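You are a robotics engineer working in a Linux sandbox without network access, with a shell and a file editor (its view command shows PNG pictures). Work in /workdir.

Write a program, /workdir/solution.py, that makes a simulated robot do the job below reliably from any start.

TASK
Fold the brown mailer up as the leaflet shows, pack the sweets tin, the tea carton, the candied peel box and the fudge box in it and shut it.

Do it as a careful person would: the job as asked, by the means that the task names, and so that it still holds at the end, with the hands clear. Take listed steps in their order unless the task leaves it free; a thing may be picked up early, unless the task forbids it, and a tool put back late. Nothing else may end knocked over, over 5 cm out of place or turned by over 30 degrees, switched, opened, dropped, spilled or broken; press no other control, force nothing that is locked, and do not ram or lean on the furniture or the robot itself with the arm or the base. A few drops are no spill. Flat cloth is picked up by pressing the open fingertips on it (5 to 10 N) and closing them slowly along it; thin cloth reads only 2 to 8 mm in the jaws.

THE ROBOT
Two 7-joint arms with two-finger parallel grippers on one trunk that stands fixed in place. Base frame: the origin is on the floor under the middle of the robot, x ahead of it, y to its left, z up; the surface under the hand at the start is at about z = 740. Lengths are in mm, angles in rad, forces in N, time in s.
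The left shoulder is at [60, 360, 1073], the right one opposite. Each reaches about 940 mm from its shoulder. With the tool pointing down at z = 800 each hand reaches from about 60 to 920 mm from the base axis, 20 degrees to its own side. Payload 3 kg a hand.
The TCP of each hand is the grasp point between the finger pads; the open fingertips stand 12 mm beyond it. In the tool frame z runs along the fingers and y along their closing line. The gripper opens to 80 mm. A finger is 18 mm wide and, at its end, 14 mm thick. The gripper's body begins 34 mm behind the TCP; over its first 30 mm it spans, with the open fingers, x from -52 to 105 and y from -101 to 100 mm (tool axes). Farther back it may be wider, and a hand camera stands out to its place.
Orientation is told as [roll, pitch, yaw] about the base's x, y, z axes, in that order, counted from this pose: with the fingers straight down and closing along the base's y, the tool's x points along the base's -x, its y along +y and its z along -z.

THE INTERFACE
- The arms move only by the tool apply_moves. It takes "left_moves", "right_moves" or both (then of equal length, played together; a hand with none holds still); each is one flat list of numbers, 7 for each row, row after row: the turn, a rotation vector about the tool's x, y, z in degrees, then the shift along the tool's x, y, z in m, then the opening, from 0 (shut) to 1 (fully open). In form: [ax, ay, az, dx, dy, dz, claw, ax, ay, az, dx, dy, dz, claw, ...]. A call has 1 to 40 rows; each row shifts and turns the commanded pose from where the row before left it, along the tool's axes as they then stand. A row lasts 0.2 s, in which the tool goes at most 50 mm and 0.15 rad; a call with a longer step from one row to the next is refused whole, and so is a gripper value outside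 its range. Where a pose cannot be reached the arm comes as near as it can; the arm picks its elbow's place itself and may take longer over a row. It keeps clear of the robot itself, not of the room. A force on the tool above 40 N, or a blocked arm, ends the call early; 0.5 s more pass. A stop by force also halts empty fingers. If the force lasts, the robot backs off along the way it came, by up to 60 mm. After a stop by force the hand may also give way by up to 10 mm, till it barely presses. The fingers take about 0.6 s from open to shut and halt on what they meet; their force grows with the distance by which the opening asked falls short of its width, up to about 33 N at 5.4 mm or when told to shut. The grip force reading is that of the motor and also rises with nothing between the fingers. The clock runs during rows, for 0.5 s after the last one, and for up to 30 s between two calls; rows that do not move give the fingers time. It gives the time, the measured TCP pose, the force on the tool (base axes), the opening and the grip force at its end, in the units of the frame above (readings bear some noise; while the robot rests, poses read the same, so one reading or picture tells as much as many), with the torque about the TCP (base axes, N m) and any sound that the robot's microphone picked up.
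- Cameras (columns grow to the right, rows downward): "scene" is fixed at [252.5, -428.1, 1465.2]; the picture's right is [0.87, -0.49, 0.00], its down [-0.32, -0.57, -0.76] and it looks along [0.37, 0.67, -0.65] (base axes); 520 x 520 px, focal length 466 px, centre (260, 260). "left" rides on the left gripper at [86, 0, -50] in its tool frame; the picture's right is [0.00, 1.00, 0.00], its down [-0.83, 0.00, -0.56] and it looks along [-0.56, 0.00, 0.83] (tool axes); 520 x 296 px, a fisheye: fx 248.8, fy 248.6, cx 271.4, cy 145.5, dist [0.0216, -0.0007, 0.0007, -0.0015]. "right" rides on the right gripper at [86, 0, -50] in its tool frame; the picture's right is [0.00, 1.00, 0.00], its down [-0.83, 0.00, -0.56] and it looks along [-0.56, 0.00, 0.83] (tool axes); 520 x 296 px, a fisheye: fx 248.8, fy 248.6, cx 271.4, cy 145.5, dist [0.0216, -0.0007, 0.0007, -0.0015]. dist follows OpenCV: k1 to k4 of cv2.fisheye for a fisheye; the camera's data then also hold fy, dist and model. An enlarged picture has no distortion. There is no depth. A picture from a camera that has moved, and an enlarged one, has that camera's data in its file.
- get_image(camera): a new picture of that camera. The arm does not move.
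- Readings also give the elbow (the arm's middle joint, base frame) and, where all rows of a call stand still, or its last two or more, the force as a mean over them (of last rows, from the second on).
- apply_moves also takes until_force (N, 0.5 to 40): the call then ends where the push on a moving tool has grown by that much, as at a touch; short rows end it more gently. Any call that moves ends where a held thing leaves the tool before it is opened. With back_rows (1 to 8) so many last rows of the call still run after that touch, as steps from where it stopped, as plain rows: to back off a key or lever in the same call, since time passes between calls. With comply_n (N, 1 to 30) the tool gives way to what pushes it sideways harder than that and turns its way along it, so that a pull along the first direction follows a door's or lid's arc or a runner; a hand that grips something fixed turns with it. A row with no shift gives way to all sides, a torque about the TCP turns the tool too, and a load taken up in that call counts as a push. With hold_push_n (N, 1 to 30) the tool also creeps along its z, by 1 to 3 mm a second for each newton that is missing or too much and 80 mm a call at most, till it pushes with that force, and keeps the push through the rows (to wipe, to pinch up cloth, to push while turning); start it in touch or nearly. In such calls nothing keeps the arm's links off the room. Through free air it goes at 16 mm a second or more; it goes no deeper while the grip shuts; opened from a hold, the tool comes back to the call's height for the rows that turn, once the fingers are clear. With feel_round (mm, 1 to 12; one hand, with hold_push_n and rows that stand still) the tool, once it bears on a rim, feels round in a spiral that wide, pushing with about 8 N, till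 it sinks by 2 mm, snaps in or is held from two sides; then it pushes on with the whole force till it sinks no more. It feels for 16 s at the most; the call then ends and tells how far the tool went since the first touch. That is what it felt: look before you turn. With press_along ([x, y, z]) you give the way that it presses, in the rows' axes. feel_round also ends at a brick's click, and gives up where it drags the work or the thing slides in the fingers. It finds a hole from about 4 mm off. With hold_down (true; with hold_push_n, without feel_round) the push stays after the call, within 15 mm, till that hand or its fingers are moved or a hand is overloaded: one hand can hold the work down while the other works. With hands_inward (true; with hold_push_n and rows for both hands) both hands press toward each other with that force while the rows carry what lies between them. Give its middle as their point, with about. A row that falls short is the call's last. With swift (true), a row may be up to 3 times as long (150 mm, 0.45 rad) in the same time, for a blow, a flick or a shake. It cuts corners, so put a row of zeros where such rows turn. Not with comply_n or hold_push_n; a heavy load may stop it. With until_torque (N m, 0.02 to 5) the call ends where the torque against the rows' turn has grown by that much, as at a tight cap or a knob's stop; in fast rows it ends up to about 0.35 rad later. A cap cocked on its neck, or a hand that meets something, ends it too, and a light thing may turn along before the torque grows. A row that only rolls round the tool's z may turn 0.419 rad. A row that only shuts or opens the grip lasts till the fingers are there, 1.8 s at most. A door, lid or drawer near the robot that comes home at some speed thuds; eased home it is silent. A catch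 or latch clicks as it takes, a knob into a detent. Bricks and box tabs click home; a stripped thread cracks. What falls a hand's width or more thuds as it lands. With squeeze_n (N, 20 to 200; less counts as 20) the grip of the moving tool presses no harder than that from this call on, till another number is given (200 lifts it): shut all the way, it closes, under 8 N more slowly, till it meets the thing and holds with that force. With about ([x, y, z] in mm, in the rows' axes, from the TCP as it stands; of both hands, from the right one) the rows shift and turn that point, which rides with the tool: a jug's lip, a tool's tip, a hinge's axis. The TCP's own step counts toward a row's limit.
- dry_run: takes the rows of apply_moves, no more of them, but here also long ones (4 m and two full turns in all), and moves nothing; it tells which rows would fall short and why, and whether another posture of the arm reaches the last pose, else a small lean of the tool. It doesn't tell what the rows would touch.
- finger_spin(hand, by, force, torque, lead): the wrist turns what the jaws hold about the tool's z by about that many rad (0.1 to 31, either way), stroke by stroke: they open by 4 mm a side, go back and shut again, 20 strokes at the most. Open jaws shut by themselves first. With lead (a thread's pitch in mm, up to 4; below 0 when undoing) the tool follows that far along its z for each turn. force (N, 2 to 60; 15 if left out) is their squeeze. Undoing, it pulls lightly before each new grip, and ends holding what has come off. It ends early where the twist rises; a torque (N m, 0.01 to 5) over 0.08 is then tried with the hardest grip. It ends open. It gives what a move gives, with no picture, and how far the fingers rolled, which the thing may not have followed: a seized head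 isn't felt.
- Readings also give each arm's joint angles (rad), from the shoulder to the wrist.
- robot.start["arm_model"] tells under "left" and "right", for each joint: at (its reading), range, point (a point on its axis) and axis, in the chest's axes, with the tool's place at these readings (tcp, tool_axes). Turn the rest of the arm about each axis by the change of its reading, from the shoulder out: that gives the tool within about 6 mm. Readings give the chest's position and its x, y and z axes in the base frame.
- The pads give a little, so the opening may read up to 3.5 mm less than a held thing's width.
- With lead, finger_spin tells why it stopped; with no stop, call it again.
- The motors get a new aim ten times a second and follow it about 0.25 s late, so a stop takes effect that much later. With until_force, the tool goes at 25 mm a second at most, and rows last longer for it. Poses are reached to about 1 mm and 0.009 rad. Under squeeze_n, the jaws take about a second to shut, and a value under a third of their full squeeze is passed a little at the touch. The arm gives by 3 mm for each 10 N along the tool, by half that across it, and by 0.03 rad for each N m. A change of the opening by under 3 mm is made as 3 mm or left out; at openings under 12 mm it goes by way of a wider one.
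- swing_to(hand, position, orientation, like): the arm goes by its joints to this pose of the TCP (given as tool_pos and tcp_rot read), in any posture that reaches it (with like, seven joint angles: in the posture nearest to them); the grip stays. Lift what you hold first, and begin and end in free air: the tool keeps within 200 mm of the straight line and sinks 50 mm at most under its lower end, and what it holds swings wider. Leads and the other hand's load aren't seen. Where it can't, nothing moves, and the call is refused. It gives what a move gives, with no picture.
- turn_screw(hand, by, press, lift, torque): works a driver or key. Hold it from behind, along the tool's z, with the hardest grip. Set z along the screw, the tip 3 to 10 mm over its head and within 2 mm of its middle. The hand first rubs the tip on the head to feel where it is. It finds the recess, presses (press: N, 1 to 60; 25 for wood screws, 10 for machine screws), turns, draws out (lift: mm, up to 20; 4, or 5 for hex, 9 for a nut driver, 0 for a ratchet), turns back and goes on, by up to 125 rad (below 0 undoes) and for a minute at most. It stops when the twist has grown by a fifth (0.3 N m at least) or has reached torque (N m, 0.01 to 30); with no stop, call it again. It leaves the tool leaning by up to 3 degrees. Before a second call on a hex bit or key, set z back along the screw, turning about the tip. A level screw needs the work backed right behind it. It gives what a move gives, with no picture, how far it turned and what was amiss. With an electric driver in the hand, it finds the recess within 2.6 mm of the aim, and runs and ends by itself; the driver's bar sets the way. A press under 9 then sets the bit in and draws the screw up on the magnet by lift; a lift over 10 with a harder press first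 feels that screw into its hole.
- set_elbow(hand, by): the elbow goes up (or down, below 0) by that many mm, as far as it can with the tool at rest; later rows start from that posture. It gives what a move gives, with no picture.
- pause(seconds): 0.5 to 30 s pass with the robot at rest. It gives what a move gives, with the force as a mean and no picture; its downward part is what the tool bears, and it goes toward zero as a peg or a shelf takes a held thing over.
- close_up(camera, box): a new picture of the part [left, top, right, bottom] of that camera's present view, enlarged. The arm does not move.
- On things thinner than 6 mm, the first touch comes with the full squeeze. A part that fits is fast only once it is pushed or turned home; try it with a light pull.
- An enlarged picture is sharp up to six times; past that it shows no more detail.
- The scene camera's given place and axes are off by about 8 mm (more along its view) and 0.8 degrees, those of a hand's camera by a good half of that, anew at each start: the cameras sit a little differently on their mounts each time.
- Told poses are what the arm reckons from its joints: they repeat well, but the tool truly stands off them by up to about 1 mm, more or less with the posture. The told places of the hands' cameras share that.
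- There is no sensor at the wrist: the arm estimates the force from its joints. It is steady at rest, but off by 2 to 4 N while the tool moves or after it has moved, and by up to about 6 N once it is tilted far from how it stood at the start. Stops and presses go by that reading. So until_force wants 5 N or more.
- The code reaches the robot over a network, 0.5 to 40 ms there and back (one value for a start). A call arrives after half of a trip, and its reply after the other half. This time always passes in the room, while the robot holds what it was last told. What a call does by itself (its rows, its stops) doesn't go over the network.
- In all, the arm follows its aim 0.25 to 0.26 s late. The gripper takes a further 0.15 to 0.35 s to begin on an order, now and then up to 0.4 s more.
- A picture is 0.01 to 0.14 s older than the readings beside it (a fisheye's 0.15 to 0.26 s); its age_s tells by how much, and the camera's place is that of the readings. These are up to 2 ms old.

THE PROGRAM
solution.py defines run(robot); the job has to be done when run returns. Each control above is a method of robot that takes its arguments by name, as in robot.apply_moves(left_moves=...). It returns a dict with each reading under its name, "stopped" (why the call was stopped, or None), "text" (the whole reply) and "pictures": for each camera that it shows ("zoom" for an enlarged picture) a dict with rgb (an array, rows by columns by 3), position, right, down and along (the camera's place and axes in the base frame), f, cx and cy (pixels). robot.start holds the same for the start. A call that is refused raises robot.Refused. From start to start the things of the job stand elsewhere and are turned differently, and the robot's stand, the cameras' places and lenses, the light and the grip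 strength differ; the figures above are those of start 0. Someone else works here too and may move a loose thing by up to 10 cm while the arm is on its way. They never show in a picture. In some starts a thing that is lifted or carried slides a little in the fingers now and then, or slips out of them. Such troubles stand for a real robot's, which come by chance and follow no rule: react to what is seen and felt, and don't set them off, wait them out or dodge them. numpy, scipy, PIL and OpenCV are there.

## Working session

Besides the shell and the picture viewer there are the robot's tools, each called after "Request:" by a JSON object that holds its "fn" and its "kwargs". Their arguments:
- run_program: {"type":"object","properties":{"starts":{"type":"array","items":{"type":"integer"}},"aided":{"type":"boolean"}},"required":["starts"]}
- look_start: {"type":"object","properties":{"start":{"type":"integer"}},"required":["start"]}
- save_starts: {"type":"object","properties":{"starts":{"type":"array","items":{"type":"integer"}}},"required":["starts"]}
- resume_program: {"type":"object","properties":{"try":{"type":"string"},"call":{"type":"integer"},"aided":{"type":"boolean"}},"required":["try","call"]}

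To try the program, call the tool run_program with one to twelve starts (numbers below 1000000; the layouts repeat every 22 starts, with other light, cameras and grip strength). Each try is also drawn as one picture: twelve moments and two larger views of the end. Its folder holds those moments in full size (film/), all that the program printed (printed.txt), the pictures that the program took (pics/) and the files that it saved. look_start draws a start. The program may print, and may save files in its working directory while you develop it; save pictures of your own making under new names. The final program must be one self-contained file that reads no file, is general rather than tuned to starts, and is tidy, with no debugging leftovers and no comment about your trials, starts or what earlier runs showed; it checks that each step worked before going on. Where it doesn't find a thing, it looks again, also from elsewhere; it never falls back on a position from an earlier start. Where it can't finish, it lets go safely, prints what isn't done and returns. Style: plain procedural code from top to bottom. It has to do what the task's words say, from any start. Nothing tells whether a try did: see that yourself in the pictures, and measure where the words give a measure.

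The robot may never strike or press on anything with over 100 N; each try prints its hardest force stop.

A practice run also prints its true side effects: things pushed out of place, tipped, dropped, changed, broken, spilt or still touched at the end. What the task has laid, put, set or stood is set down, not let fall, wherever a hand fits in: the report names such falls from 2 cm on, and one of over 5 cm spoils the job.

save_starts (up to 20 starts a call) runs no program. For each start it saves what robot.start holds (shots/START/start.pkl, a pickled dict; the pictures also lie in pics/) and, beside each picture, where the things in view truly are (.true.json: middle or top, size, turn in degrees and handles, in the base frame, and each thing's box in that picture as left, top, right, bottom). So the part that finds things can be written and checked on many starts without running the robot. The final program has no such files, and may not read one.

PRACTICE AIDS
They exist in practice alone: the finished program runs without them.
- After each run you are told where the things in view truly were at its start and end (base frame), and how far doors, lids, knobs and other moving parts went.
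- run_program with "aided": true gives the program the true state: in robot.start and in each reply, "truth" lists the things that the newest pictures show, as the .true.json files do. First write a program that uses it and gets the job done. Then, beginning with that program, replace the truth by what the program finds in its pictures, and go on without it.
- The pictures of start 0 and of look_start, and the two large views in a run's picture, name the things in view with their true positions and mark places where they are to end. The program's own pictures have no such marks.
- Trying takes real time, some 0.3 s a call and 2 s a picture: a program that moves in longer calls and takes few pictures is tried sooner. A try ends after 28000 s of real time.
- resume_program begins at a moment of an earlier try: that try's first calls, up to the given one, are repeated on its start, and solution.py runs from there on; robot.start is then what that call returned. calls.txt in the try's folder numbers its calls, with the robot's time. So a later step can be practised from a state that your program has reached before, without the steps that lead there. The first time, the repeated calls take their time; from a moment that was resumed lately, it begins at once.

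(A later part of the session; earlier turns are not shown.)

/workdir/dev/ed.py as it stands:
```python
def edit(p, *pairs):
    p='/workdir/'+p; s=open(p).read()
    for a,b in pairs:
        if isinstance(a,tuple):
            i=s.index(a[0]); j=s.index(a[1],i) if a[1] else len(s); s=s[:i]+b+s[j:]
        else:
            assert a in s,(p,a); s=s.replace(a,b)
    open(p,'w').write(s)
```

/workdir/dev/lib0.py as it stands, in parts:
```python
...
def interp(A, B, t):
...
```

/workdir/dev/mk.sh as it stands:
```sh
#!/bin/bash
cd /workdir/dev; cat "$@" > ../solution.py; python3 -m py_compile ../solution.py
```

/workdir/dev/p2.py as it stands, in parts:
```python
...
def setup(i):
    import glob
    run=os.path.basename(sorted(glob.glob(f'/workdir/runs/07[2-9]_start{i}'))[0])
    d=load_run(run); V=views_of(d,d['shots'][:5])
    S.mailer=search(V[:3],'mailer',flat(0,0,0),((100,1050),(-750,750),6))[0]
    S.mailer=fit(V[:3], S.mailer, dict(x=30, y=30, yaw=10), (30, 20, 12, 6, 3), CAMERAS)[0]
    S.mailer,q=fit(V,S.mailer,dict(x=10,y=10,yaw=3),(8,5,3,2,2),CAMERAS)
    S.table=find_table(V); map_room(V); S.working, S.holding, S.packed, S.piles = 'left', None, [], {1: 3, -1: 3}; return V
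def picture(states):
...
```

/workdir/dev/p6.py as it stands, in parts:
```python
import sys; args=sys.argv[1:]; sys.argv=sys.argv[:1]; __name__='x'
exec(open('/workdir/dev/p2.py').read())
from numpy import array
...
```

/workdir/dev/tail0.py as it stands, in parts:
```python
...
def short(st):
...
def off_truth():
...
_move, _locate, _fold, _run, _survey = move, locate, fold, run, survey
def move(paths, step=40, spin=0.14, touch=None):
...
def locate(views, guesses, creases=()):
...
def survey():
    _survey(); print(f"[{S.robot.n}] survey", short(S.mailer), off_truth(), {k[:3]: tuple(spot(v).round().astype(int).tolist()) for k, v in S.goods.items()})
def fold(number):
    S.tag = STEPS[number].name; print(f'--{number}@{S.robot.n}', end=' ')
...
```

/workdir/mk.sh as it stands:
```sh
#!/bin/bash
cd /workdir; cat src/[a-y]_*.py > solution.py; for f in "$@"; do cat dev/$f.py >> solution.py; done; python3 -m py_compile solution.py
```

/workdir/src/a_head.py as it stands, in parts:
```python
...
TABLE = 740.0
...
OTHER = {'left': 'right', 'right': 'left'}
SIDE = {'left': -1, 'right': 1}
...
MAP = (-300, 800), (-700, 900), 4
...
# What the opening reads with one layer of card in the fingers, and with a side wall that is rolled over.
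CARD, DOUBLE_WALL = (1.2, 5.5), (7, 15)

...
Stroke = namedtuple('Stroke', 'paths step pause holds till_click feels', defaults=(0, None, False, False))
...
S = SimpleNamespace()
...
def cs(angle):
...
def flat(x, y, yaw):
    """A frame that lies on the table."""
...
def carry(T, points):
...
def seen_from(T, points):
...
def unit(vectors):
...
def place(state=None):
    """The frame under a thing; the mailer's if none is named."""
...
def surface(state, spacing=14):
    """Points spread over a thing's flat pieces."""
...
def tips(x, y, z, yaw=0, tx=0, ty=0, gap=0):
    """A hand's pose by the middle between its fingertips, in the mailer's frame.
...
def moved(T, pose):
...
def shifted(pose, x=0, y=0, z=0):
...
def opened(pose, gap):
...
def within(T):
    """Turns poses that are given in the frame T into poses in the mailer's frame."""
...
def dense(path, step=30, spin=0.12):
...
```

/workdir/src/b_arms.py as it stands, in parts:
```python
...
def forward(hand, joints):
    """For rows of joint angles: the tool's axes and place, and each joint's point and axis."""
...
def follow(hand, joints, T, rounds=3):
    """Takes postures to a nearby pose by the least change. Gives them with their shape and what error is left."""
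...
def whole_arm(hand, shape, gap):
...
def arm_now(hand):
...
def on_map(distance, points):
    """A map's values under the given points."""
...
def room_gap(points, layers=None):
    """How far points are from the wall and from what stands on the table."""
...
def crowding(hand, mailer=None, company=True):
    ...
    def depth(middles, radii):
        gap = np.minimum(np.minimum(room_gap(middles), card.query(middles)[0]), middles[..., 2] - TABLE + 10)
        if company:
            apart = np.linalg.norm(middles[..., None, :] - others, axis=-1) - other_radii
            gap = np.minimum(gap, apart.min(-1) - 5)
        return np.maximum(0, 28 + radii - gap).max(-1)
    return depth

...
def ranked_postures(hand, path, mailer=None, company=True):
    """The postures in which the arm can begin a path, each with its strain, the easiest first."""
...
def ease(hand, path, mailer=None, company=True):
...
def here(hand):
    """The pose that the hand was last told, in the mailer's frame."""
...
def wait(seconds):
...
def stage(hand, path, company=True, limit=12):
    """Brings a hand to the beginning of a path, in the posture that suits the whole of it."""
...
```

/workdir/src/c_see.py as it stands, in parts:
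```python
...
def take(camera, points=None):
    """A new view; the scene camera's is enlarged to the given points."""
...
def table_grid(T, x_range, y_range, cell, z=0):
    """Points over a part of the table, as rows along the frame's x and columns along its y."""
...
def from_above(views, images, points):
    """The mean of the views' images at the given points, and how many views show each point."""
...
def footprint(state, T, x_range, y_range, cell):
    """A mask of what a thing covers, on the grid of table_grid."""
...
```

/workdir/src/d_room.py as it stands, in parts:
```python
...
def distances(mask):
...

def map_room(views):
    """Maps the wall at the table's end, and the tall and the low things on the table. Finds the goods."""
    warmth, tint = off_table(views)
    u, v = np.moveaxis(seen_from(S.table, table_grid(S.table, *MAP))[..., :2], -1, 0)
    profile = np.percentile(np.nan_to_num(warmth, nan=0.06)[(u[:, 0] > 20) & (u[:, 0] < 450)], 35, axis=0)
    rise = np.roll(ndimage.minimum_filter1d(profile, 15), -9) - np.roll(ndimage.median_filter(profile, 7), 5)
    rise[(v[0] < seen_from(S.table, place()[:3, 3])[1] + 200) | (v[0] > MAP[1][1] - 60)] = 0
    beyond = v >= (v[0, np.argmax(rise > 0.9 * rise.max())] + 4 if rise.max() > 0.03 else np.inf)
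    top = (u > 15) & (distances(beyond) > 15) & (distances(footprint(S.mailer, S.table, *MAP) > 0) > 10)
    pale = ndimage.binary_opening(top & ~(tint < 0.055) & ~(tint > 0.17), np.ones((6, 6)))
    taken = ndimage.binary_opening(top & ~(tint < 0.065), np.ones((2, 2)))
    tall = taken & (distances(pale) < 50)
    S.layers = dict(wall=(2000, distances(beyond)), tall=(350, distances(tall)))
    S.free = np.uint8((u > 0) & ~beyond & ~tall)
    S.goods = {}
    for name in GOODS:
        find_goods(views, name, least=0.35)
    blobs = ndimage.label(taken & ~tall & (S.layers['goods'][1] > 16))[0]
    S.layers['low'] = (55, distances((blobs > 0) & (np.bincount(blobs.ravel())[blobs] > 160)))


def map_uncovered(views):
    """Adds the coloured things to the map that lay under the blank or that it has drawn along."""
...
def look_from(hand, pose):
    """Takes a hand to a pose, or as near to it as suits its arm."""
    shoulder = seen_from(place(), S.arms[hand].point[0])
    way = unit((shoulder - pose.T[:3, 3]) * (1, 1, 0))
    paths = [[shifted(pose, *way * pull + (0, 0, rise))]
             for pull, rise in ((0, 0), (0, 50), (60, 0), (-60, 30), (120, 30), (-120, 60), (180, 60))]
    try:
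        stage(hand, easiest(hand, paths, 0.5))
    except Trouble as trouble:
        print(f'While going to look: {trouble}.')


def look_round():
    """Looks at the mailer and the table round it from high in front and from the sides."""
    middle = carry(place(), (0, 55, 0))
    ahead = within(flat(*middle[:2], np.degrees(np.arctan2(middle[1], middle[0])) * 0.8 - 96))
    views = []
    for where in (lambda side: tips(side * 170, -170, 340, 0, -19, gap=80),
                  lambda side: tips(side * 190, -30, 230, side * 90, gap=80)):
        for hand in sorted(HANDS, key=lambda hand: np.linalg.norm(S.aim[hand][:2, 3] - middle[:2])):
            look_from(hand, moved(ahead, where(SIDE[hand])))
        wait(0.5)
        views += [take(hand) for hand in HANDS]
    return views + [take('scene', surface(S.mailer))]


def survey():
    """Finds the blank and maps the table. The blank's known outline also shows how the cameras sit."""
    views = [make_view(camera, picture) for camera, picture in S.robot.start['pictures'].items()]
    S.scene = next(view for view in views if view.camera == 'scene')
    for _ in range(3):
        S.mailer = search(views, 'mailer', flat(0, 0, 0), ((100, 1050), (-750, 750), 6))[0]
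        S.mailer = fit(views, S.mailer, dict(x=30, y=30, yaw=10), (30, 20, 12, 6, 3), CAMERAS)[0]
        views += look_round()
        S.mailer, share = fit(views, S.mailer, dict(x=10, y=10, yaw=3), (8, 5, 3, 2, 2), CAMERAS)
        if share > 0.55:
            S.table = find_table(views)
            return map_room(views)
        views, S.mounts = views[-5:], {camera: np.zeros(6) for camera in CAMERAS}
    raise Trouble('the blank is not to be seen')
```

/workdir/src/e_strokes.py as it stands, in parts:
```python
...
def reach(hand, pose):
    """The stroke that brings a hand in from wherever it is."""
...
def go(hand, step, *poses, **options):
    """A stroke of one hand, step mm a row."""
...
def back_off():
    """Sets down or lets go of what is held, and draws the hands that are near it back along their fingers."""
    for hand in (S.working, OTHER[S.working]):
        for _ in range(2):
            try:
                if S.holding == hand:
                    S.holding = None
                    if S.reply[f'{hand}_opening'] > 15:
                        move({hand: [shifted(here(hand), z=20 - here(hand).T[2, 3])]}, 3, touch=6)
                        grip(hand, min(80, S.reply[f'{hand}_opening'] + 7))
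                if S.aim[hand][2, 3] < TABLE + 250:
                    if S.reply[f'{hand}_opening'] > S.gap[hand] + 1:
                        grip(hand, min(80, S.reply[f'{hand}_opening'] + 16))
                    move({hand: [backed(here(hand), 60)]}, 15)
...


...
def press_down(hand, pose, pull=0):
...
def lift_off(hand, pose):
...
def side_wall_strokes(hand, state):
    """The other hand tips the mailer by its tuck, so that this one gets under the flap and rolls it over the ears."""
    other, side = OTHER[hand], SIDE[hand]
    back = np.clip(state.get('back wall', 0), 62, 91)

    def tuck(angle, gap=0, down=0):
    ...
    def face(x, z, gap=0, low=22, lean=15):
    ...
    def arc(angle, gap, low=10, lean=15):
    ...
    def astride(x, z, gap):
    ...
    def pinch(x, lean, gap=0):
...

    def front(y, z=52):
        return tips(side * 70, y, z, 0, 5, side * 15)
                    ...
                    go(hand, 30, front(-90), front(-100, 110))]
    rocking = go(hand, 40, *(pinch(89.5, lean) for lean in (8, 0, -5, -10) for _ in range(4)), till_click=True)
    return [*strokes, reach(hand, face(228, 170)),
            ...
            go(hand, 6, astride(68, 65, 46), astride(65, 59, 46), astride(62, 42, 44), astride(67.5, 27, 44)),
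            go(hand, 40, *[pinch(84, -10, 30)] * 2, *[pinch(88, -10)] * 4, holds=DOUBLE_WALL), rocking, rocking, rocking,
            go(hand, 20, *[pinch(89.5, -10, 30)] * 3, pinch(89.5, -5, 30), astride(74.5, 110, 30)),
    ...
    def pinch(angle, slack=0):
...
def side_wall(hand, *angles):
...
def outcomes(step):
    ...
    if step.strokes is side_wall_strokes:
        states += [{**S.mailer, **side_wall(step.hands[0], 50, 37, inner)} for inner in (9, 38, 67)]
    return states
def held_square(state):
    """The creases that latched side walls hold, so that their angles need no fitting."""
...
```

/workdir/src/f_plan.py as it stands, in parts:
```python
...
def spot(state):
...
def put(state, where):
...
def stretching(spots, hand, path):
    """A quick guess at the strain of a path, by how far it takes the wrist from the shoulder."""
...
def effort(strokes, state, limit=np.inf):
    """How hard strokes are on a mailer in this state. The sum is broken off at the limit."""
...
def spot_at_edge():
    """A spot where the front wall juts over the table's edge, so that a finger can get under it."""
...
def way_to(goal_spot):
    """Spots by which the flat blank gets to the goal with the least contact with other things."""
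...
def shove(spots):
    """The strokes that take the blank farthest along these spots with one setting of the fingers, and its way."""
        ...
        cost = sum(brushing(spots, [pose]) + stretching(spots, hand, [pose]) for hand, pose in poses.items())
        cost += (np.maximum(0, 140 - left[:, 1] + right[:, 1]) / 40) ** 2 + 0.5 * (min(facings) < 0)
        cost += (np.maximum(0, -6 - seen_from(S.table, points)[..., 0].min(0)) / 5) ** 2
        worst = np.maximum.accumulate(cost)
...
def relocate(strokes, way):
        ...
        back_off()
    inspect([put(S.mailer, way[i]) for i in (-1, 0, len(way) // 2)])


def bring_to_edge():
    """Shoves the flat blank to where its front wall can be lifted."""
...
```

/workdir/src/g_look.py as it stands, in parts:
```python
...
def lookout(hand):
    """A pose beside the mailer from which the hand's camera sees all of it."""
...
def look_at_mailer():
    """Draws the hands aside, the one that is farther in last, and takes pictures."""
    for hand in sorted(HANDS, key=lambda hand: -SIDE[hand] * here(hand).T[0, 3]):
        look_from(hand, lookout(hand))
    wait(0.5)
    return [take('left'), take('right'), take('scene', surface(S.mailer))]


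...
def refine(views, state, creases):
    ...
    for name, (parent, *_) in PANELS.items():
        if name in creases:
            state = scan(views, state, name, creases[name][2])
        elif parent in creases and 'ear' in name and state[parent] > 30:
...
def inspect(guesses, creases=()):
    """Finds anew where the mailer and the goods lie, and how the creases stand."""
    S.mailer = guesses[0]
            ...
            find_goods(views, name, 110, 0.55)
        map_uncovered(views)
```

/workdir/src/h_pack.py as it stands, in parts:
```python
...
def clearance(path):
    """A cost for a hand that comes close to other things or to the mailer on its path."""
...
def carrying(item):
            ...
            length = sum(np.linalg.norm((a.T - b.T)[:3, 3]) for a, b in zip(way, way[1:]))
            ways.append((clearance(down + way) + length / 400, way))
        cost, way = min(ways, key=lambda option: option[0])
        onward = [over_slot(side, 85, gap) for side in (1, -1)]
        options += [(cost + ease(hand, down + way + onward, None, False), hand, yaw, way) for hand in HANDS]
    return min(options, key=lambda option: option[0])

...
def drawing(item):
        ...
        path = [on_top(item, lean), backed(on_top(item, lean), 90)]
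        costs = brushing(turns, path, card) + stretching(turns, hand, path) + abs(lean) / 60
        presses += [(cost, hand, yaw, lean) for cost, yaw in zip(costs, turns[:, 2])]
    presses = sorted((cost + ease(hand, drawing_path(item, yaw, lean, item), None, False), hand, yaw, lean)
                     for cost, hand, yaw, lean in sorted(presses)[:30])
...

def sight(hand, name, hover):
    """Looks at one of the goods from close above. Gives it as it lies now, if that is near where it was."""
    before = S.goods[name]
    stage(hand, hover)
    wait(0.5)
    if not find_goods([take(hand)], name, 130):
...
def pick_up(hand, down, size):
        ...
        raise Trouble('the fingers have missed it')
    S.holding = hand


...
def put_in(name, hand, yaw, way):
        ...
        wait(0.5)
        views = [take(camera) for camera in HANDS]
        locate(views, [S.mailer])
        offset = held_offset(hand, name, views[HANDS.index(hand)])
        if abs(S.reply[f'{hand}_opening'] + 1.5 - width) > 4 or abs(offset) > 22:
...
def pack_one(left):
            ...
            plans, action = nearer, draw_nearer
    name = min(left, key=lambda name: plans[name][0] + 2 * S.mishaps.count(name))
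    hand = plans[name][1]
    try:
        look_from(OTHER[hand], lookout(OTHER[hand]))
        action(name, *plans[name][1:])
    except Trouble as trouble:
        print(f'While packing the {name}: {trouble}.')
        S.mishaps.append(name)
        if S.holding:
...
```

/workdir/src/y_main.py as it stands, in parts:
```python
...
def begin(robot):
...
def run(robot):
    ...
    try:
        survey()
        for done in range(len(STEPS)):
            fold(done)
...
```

```bash
cd /workdir; cp -r src /tmp/src_088; python3 - <<'E'
import sys; sys.path.insert(0,'dev')
from ed import edit
edit('src/a_head.py', ("CARD, DOUBLE_WALL = (1.2, 5.5), (7, 15)", "CARD, DOUBLE_WALL = (1.2, 5.5), (7, 20)"))
edit('src/b_arms.py',
 ("""        gap = np.minimum(np.minimum(room_gap(middles), card.query(middles)[0]), middles[..., 2] - TABLE + 10)
        if company:
            apart = np.linalg.norm(middles[..., None, :] - others, axis=-1) - other_radii
            gap = np.minimum(gap, apart.min(-1) - 5)
        return np.maximum(0, 28 + radii - gap).max(-1)
""", """        gaps = [room_gap(middles), room_gap(middles, ['wall']) - radii / 3, card.query(middles)[0],
                middles[..., 2] - TABLE + 10]
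        if company:
            gaps.append((np.linalg.norm(middles[..., None, :] - others, axis=-1) - other_radii).min(-1) - 18)
        return np.maximum(0, 28 + radii - np.min(gaps, 0)).max(-1)
"""))
edit('src/d_room.py',
 ('''    """Takes a hand to a pose, or as near to it as suits its arm."""''', '''    """Takes a hand to a pose, or as near to it as suits its arm. Tells whether it got there."""'''),
 ("""        print(f'While going to look: {trouble}.')
""", """        print(f'While going to look: {trouble}.')
        return False
    return True


def look_with_both(poses):
    \"\"\"Takes pictures from a pose for each hand. A hand that finds no way to its pose tries again after the other.\"\"\"
    for hand in [hand for hand, pose in poses.items() if not look_from(hand, pose)]:
        look_from(hand, poses[hand])
    wait(0.5)
    return [take(hand) for hand in HANDS]
"""),
 ("""        for hand in sorted(HANDS, key=lambda hand: np.linalg.norm(S.aim[hand][:2, 3] - middle[:2])):
            look_from(hand, moved(ahead, where(SIDE[hand])))
        wait(0.5)
        views += [take(hand) for hand in HANDS]
""", """        order = sorted(HANDS, key=lambda hand: np.linalg.norm(S.aim[hand][:2, 3] - middle[:2]))
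        views += look_with_both({hand: moved(ahead, where(SIDE[hand])) for hand in order})
"""),
 ("""            return map_room(views)
""", """            map_room(views)
            return views
"""))
edit('src/g_look.py',
 ("""    for hand in sorted(HANDS, key=lambda hand: -SIDE[hand] * here(hand).T[0, 3]):
        look_from(hand, lookout(hand))
    wait(0.5)
    return [take('left'), take('right'), take('scene', surface(S.mailer))]
""", """    order = sorted(HANDS, key=lambda hand: SIDE[hand] * here(hand).T[0, 3], reverse=True)
    return look_with_both({hand: lookout(hand) for hand in order}) + [take('scene', surface(S.mailer))]
"""),
 ("""        if name in creases:
            state = scan""", """        if name in creases and name not in held_square(state):
            state = scan"""),
 ('''    """Finds anew where the mailer and the goods lie, and how the creases stand."""''', '''    """Finds anew where the mailer and the goods lie, and how the creases stand. Gives the views."""'''),
 ("""        map_uncovered(views)
""", """        map_uncovered(views)
    return views
"""))
edit('src/f_plan.py',
 ("""        cost += (np.maximum(0, 140 - left[:, 1] + right[:, 1]) / 40) ** 2 + 0.5 * (min(facings) < 0)
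""", """        cost += np.interp(left[:, 1] - right[:, 1], (-300, -130, 30, 100, 140), (60, 7, 6, 1, 0)) + (min(facings) < 0) / 2
"""),
 ("""    inspect([put(S.mailer, way[i]) for i in (-1, 0, len(way) // 2)])
""", """    return inspect([put(S.mailer, way[i]) for i in (-1, 0, len(way) // 2)])


def uncover(views):
    \"\"\"Draws the edge of the yellow napkin off the blank, which would else drag all of it along.\"\"\"
    points, allowance = table_grid(S.table, *MAP), 60
    while allowance > 20:
        yellow = from_above(views, [(view.hue < (0.2, -0.5)).all(2) for view in views], points)[0] > 0.7
        blobs = ndimage.label(ndimage.binary_closing(yellow & (S.layers['goods'][1] > 30), iterations=2))[0]
        napkin = blobs == 1 + np.argmax(np.bincount(blobs.ravel(), minlength=2)[1:])
        outside = distances(footprint(S.mailer, S.table, *MAP) > 0)
        edge = points[napkin & (outside == 0)]
        if len(edge) < 10 or napkin.sum() < 400:
            return
        way = unit(points[napkin].mean(0) - edge.mean(0))
        far = next((far for far in range(20, allowance, 4) if on_map(outside, edge + far * way).min() > 8), allowance)
        T = within(flat(*(edge.mean(0) + far * way)[:2], np.degrees(np.arctan2(way[1], way[0])) - 90))
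        ends = [[moved(T, tips(0, y, 5.5, yaw, gap=60)) for y in (0, far)] for yaw in (0, 180)]
        ways = [[*press_down(hand, start), go(hand, 8, shifted(end, z=-5)), *lift_off(hand, end)]
                for hand in HANDS for start, end in ends]
        views = relocate(min(ways, key=lambda strokes: effort(strokes, S.mailer)), [spot(S.mailer)])
        allowance -= far
"""))
edit('src/e_strokes.py',
 ("""    def front(y, z=52):""", """    def beneath(angle, gap=80):
        (c, s), (cl, sl) = cs(angle), cs(35)
        x, z = 93 + 63 * c + 3 * s - gap / 2 * cl - 7 * sl, 1.5 + 63 * s + gap / 2 * sl - 7 * cl
        return tips(side * x, -8, z, 0, 0, side * 35, gap)

    def front(y, z=52):"""),
 (("""    rocking = go(hand, 40,""", """            go(hand, 40, *[pinch(84, -10, 30)] * 2,"""),
  """    if state.get(f'{hand} wall top', 0) + state.get(f'{hand} inner wall', 0) < 65:
        strokes += [reach(hand, face(228, 170)),
                    go(other, 25, tipped, holds=CARD), go(hand, 25, face(222, 90)), go(hand, 8, face(207, 90)),
                    Stroke({other: [half_tipped, hold], hand: [face(199, 88), face(186, 86)]}, 10, holds=CARD),
                    go(hand, 12, arc(50, 10, 16), arc(60, 25), arc(70, 44, 14, 8), arc(80, 44, 18, 0),
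                       astride(109, 110, 44)),
                    go(hand, 8, astride(92, 106, 48), astride(76, 97, 54), astride(62, 84, 56), astride(60, 73, 52)),
                    go(hand, 6, astride(68, 65, 46), astride(65, 59, 46))]
    else:
        angles = np.linspace(np.clip(state[f'{hand} outer wall'] - 12, 14, 70), 90, 6)
        strokes += [reach(hand, shifted(beneath(angles[0]), side * 25, 0, 110)),
                    go(hand, 20, shifted(beneath(angles[0]), side * 14)),
                    go(hand, 8, *map(beneath, angles), *(beneath(90, gap) for gap in (68, 56, 46, 46))),
                    go(hand, 8, astride(52, 58, 46))]
    rocking = go(hand, 40, *(pinch(89.5, lean) for lean in (8, 0, -5, -10) for _ in range(4)), till_click=True)
    return [*strokes, go(hand, 6, astride(62, 42, 44), astride(67.5, 27, 44)),
"""),
 ("""    \"\"\"The other hand tips the mailer by its tuck, so that this one gets under the flap and rolls it over the ears.\"\"\"""",
  """    \"\"\"The other hand tips the mailer by its tuck, so that this one gets under the flap and rolls it over the ears.

    A flap that is bent over already is raised by the outer finger and folded down by the inner one.
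    \"\"\""""),
 ("""side_wall(step.hands[0], 50, 37, inner)} for inner in (9, 38, 67)]""", """side_wall(step.hands[0], 50, *bends)} for bends in ((37, 9), (40, 36), (52, 56))]"""),
 ("""                if S.holding == hand:
                    S.holding = None
                    if S.reply[f'{hand}_opening'] > 15:
""", """                if S.holding == hand:
                    S.holding = None
                    if S.reply[f'{hand}_opening'] > 15:
                        if seen_from(S.table, S.aim[hand][:3, 3])[0] < 30:
                            move({hand: [S.source]}, 25)
"""),
 ('''"""Sets down or lets go of what is held, and draws the hands that are near it back along their fingers."""''',
  '''"""Sets what is held down on the table or lets go of the card, and draws the hands back along their fingers."""'''))
edit('src/h_pack.py',
 ("""            ways.append((clearance(down + way) + length / 400, way))
""", """            inside = min(seen_from(S.table, carry(place(), pose.T[:3, 3]))[0] for pose in way)
            ways.append((clearance(down + way) + length / 400 + np.interp(inside, (-25, 25), (2.5, 0)), way))
"""),
 ("""        options += [(cost + ease(hand, down + way + onward, None, False), hand, yaw, way) for hand in HANDS]
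""", """        options += [(cost + ease(hand, down + way + onward, None, False) + 3 * S.mishaps.count((item['name'], hand)),
                     hand, yaw, way) for hand in HANDS]
"""),
 ("""stretching(turns, hand, path) + abs(lean) / 60
""", """stretching(turns, hand, path) + abs(lean) / 60
        costs += 3 * S.mishaps.count((item['name'], hand))
"""),
 ("""def sight(hand, name, hover):
    \"\"\"Looks at one of the goods from close above. Gives it as it lies now, if that is near where it was.\"\"\"
    before = S.goods[name]
    stage(hand, hover)
""", """def make_way(hand, path):
    \"\"\"Takes the other hand to its lookout or, if it would be in this one's way there, back near its shoulder.\"\"\"
    other, swept = OTHER[hand], [arm_now(hand)[0]]
    for _, joints in ranked_postures(hand, path, None, False)[:1]:
        for pose in dense(path):
            (joints,), shape, _ = follow(hand, joints[None], place() @ pose.T)
            swept.append(whole_arm(hand, shape, pose.gap)[0][0])
    tree = cKDTree(np.vstack(swept[1:] or swept))

    def hindrance(pose):
        for cost, joints in ranked_postures(other, [pose], None, False)[:1]:
            middles, radii = whole_arm(other, forward(other, joints[None]), pose.gap)
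            return cost + (max(0, (100 + radii - tree.query(middles)[0]).max()) / 12) ** 2
        return np.inf

    parked = [moved(within(flat(*S.arms[other].point[0, :2], yaw)), tips(0, 320, 320, gap=80)) for yaw in (-90, -125, -55)]
    pose = min(parked, key=hindrance)
    look_from(other, pose if hindrance(lookout(other)) > hindrance(pose) + 3 else lookout(other))


def sight(hand, name, path):
    \"\"\"Looks at one of the goods from where a path begins. Gives it as it lies now, if that is near where it was.\"\"\"
    before = S.goods[name]
    make_way(hand, path)
    stage(hand, path)
"""),
 ("""    S.holding = hand
""", """    S.holding, S.source = hand, opened(shifted(down[1], z=36), 0)
"""),
 ("""        views = [take(camera) for camera in HANDS]
        locate(views, [S.mailer])
""", """        views, known = [take(camera) for camera in HANDS], S.mailer
        if locate(views, [known]) < 0.35:
            S.mailer = known
"""),
 ("""    name = min(left, key=lambda name: plans[name][0] + 2 * S.mishaps.count(name))
    hand = plans[name][1]
    try:
        look_from(OTHER[hand], lookout(OTHER[hand]))
        action""", """    name = min(left, key=lambda name: plans[name][0])
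    try:
        action"""),
 ("S.mishaps.append(name)", "S.mishaps.append((name, plans[name][1]))"))
edit('src/y_main.py', ("        survey()\n", "        uncover(survey())\n"))
edit('dev/tail0.py', ("""    _survey(); print(f"[{S.robot.n}] survey", short(S.mailer), off_truth(), {k[:3]: tuple(spot(v).round().astype(int).tolist()) for k, v in S.goods.items()})
""", """    V = _survey(); print(f"[{S.robot.n}] survey", short(S.mailer), off_truth(), {k[:3]: tuple(spot(v).round().astype(int).tolist()) for k, v in S.goods.items()}); return V
"""))
edit('dev/p2.py', ("S.working, S.holding, S.packed, S.piles = 'left', None, [], {1: 3, -1: 3}", "S.working, S.holding, S.packed, S.piles, S.mishaps = 'left', None, [], {1: 3, -1: 3}, []"))
E
grep -n "rocking = go" -A8 src/e_strokes.py
cat > dev/s_unc.py <<'E'

def main(robot):
    begin(robot)
    try:
        uncover(survey()); print('uncovered', S.robot.n)
        bring_to_edge()
    except Trouble as t: print(t)
E
cat > dev/p7.py <<'E'
import sys; args=sys.argv[1:]; sys.argv=sys.argv[:1]; __name__='x'
exec(open('/workdir/dev/p2.py').read())
class Done(Exception): pass
def relocate(strokes,way):
    for s in strokes:
        for h,p in s.paths.items(): print('  ',h,s.step,[ (place()@q.T)[:3,3].round() for q in p])
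    print(effort(strokes,S.mailer)); raise Done
for i in map(int,args):
    V=setup(i); print(i)
    try: uncover(V)
    except Done: pass
    if i==16:
        tgt=spot_at_edge()[0]
        for k in range(3):
            st,way=shove(way_to(tgt)); print(way[-1],{h:(place()@p[-1].T)[:2,3].round() for h,p in st[4].paths.items()},effort(st,S.mailer)); S.mailer=put(S.mailer,way[-1])
            if np.allclose(way[-1],tgt): break
E
python3 dev/p7.py 13 16 12 1
```

```text
282:    rocking = go(hand, 40, *(pinch(89.5, lean) for lean in (8, 0, -5, -10) for _ in range(4)), till_click=True)
283-    return [*strokes, go(hand, 6, astride(62, 42, 44), astride(67.5, 27, 44)),
284-            go(hand, 40, *[pinch(84, -10, 30)] * 2, *[pinch(88, -10)] * 4, holds=DOUBLE_WALL), rocking, rocking, rocking,
285-            go(hand, 20, *[pinch(89.5, -10, 30)] * 3, pinch(89.5, -5, 30), astride(74.5, 110, 30)),
286-            *let_go(other, hold, 40)]
287-
288-
289-def over_slot(side, z, gap=0):
290-    """The hand over one half of the box, with a thing's underside at the height z. It leans away from the lid."""
13
   left None [array([ 544., -147.,  838.])]
   left 25 [array([ 544., -147.,  762.])]
   left 3 [array([ 544., -147.,  752.])]
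   left 8 [array([ 569., -197.,  752.])]
   left 30 [array([ 569., -197.,  838.])]
6.25
16
   right None [array([ 509., -619.,  838.])]
   right 25 [array([ 509., -619.,  762.])]
   right 3 [array([ 509., -619.,  752.])]
   right 8 [array([ 489., -662.,  752.])]
   right 30 [array([ 489., -662.,  838.])]
6.25
[ 523.5 -267.7 -134.5] {'left': array([ 422., -314.]), 'right': array([ 758., -381.])} 0.3979544898338031
12
1
```

```bash
cd /workdir; python3 - <<'E'
import sys; sys.path.insert(0,'dev')
from ed import edit
edit('src/f_plan.py',
 ("""on_map(outside, edge + far * way).min() > 8), allowance)""", """on_map(outside, edge + far * way).min() > 0), allowance)"""),
 ("""        ways = [[*press_down(hand, start), go(hand, 8, shifted(end, z=-5)), *lift_off(hand, end)]
                for hand in HANDS for start, end in ends]
""", """        hand = min(HANDS, key=lambda hand: np.linalg.norm(S.arms[hand].point[0] - edge[0]))
        ways = [[*press_down(hand, start), go(hand, 8, shifted(end, z=-5)), *lift_off(hand, end)] for start, end in ends]
"""))
E
python3 dev/p7.py 13 16 | grep -v " 3 \| 25 \| 30 "; ./mk.sh tail0 s_unc
```

```text
13
   right None [array([ 541., -140.,  838.])]
   right 8 [array([ 562., -183.,  752.])]
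6.25
16
   right None [array([ 515., -608.,  838.])]
   right 8 [array([ 499., -640.,  752.])]
6.25
[ 523.5 -267.7 -134.5] {'left': array([ 422., -314.]), 'right': array([ 758., -381.])} 0.3979544898338031
```

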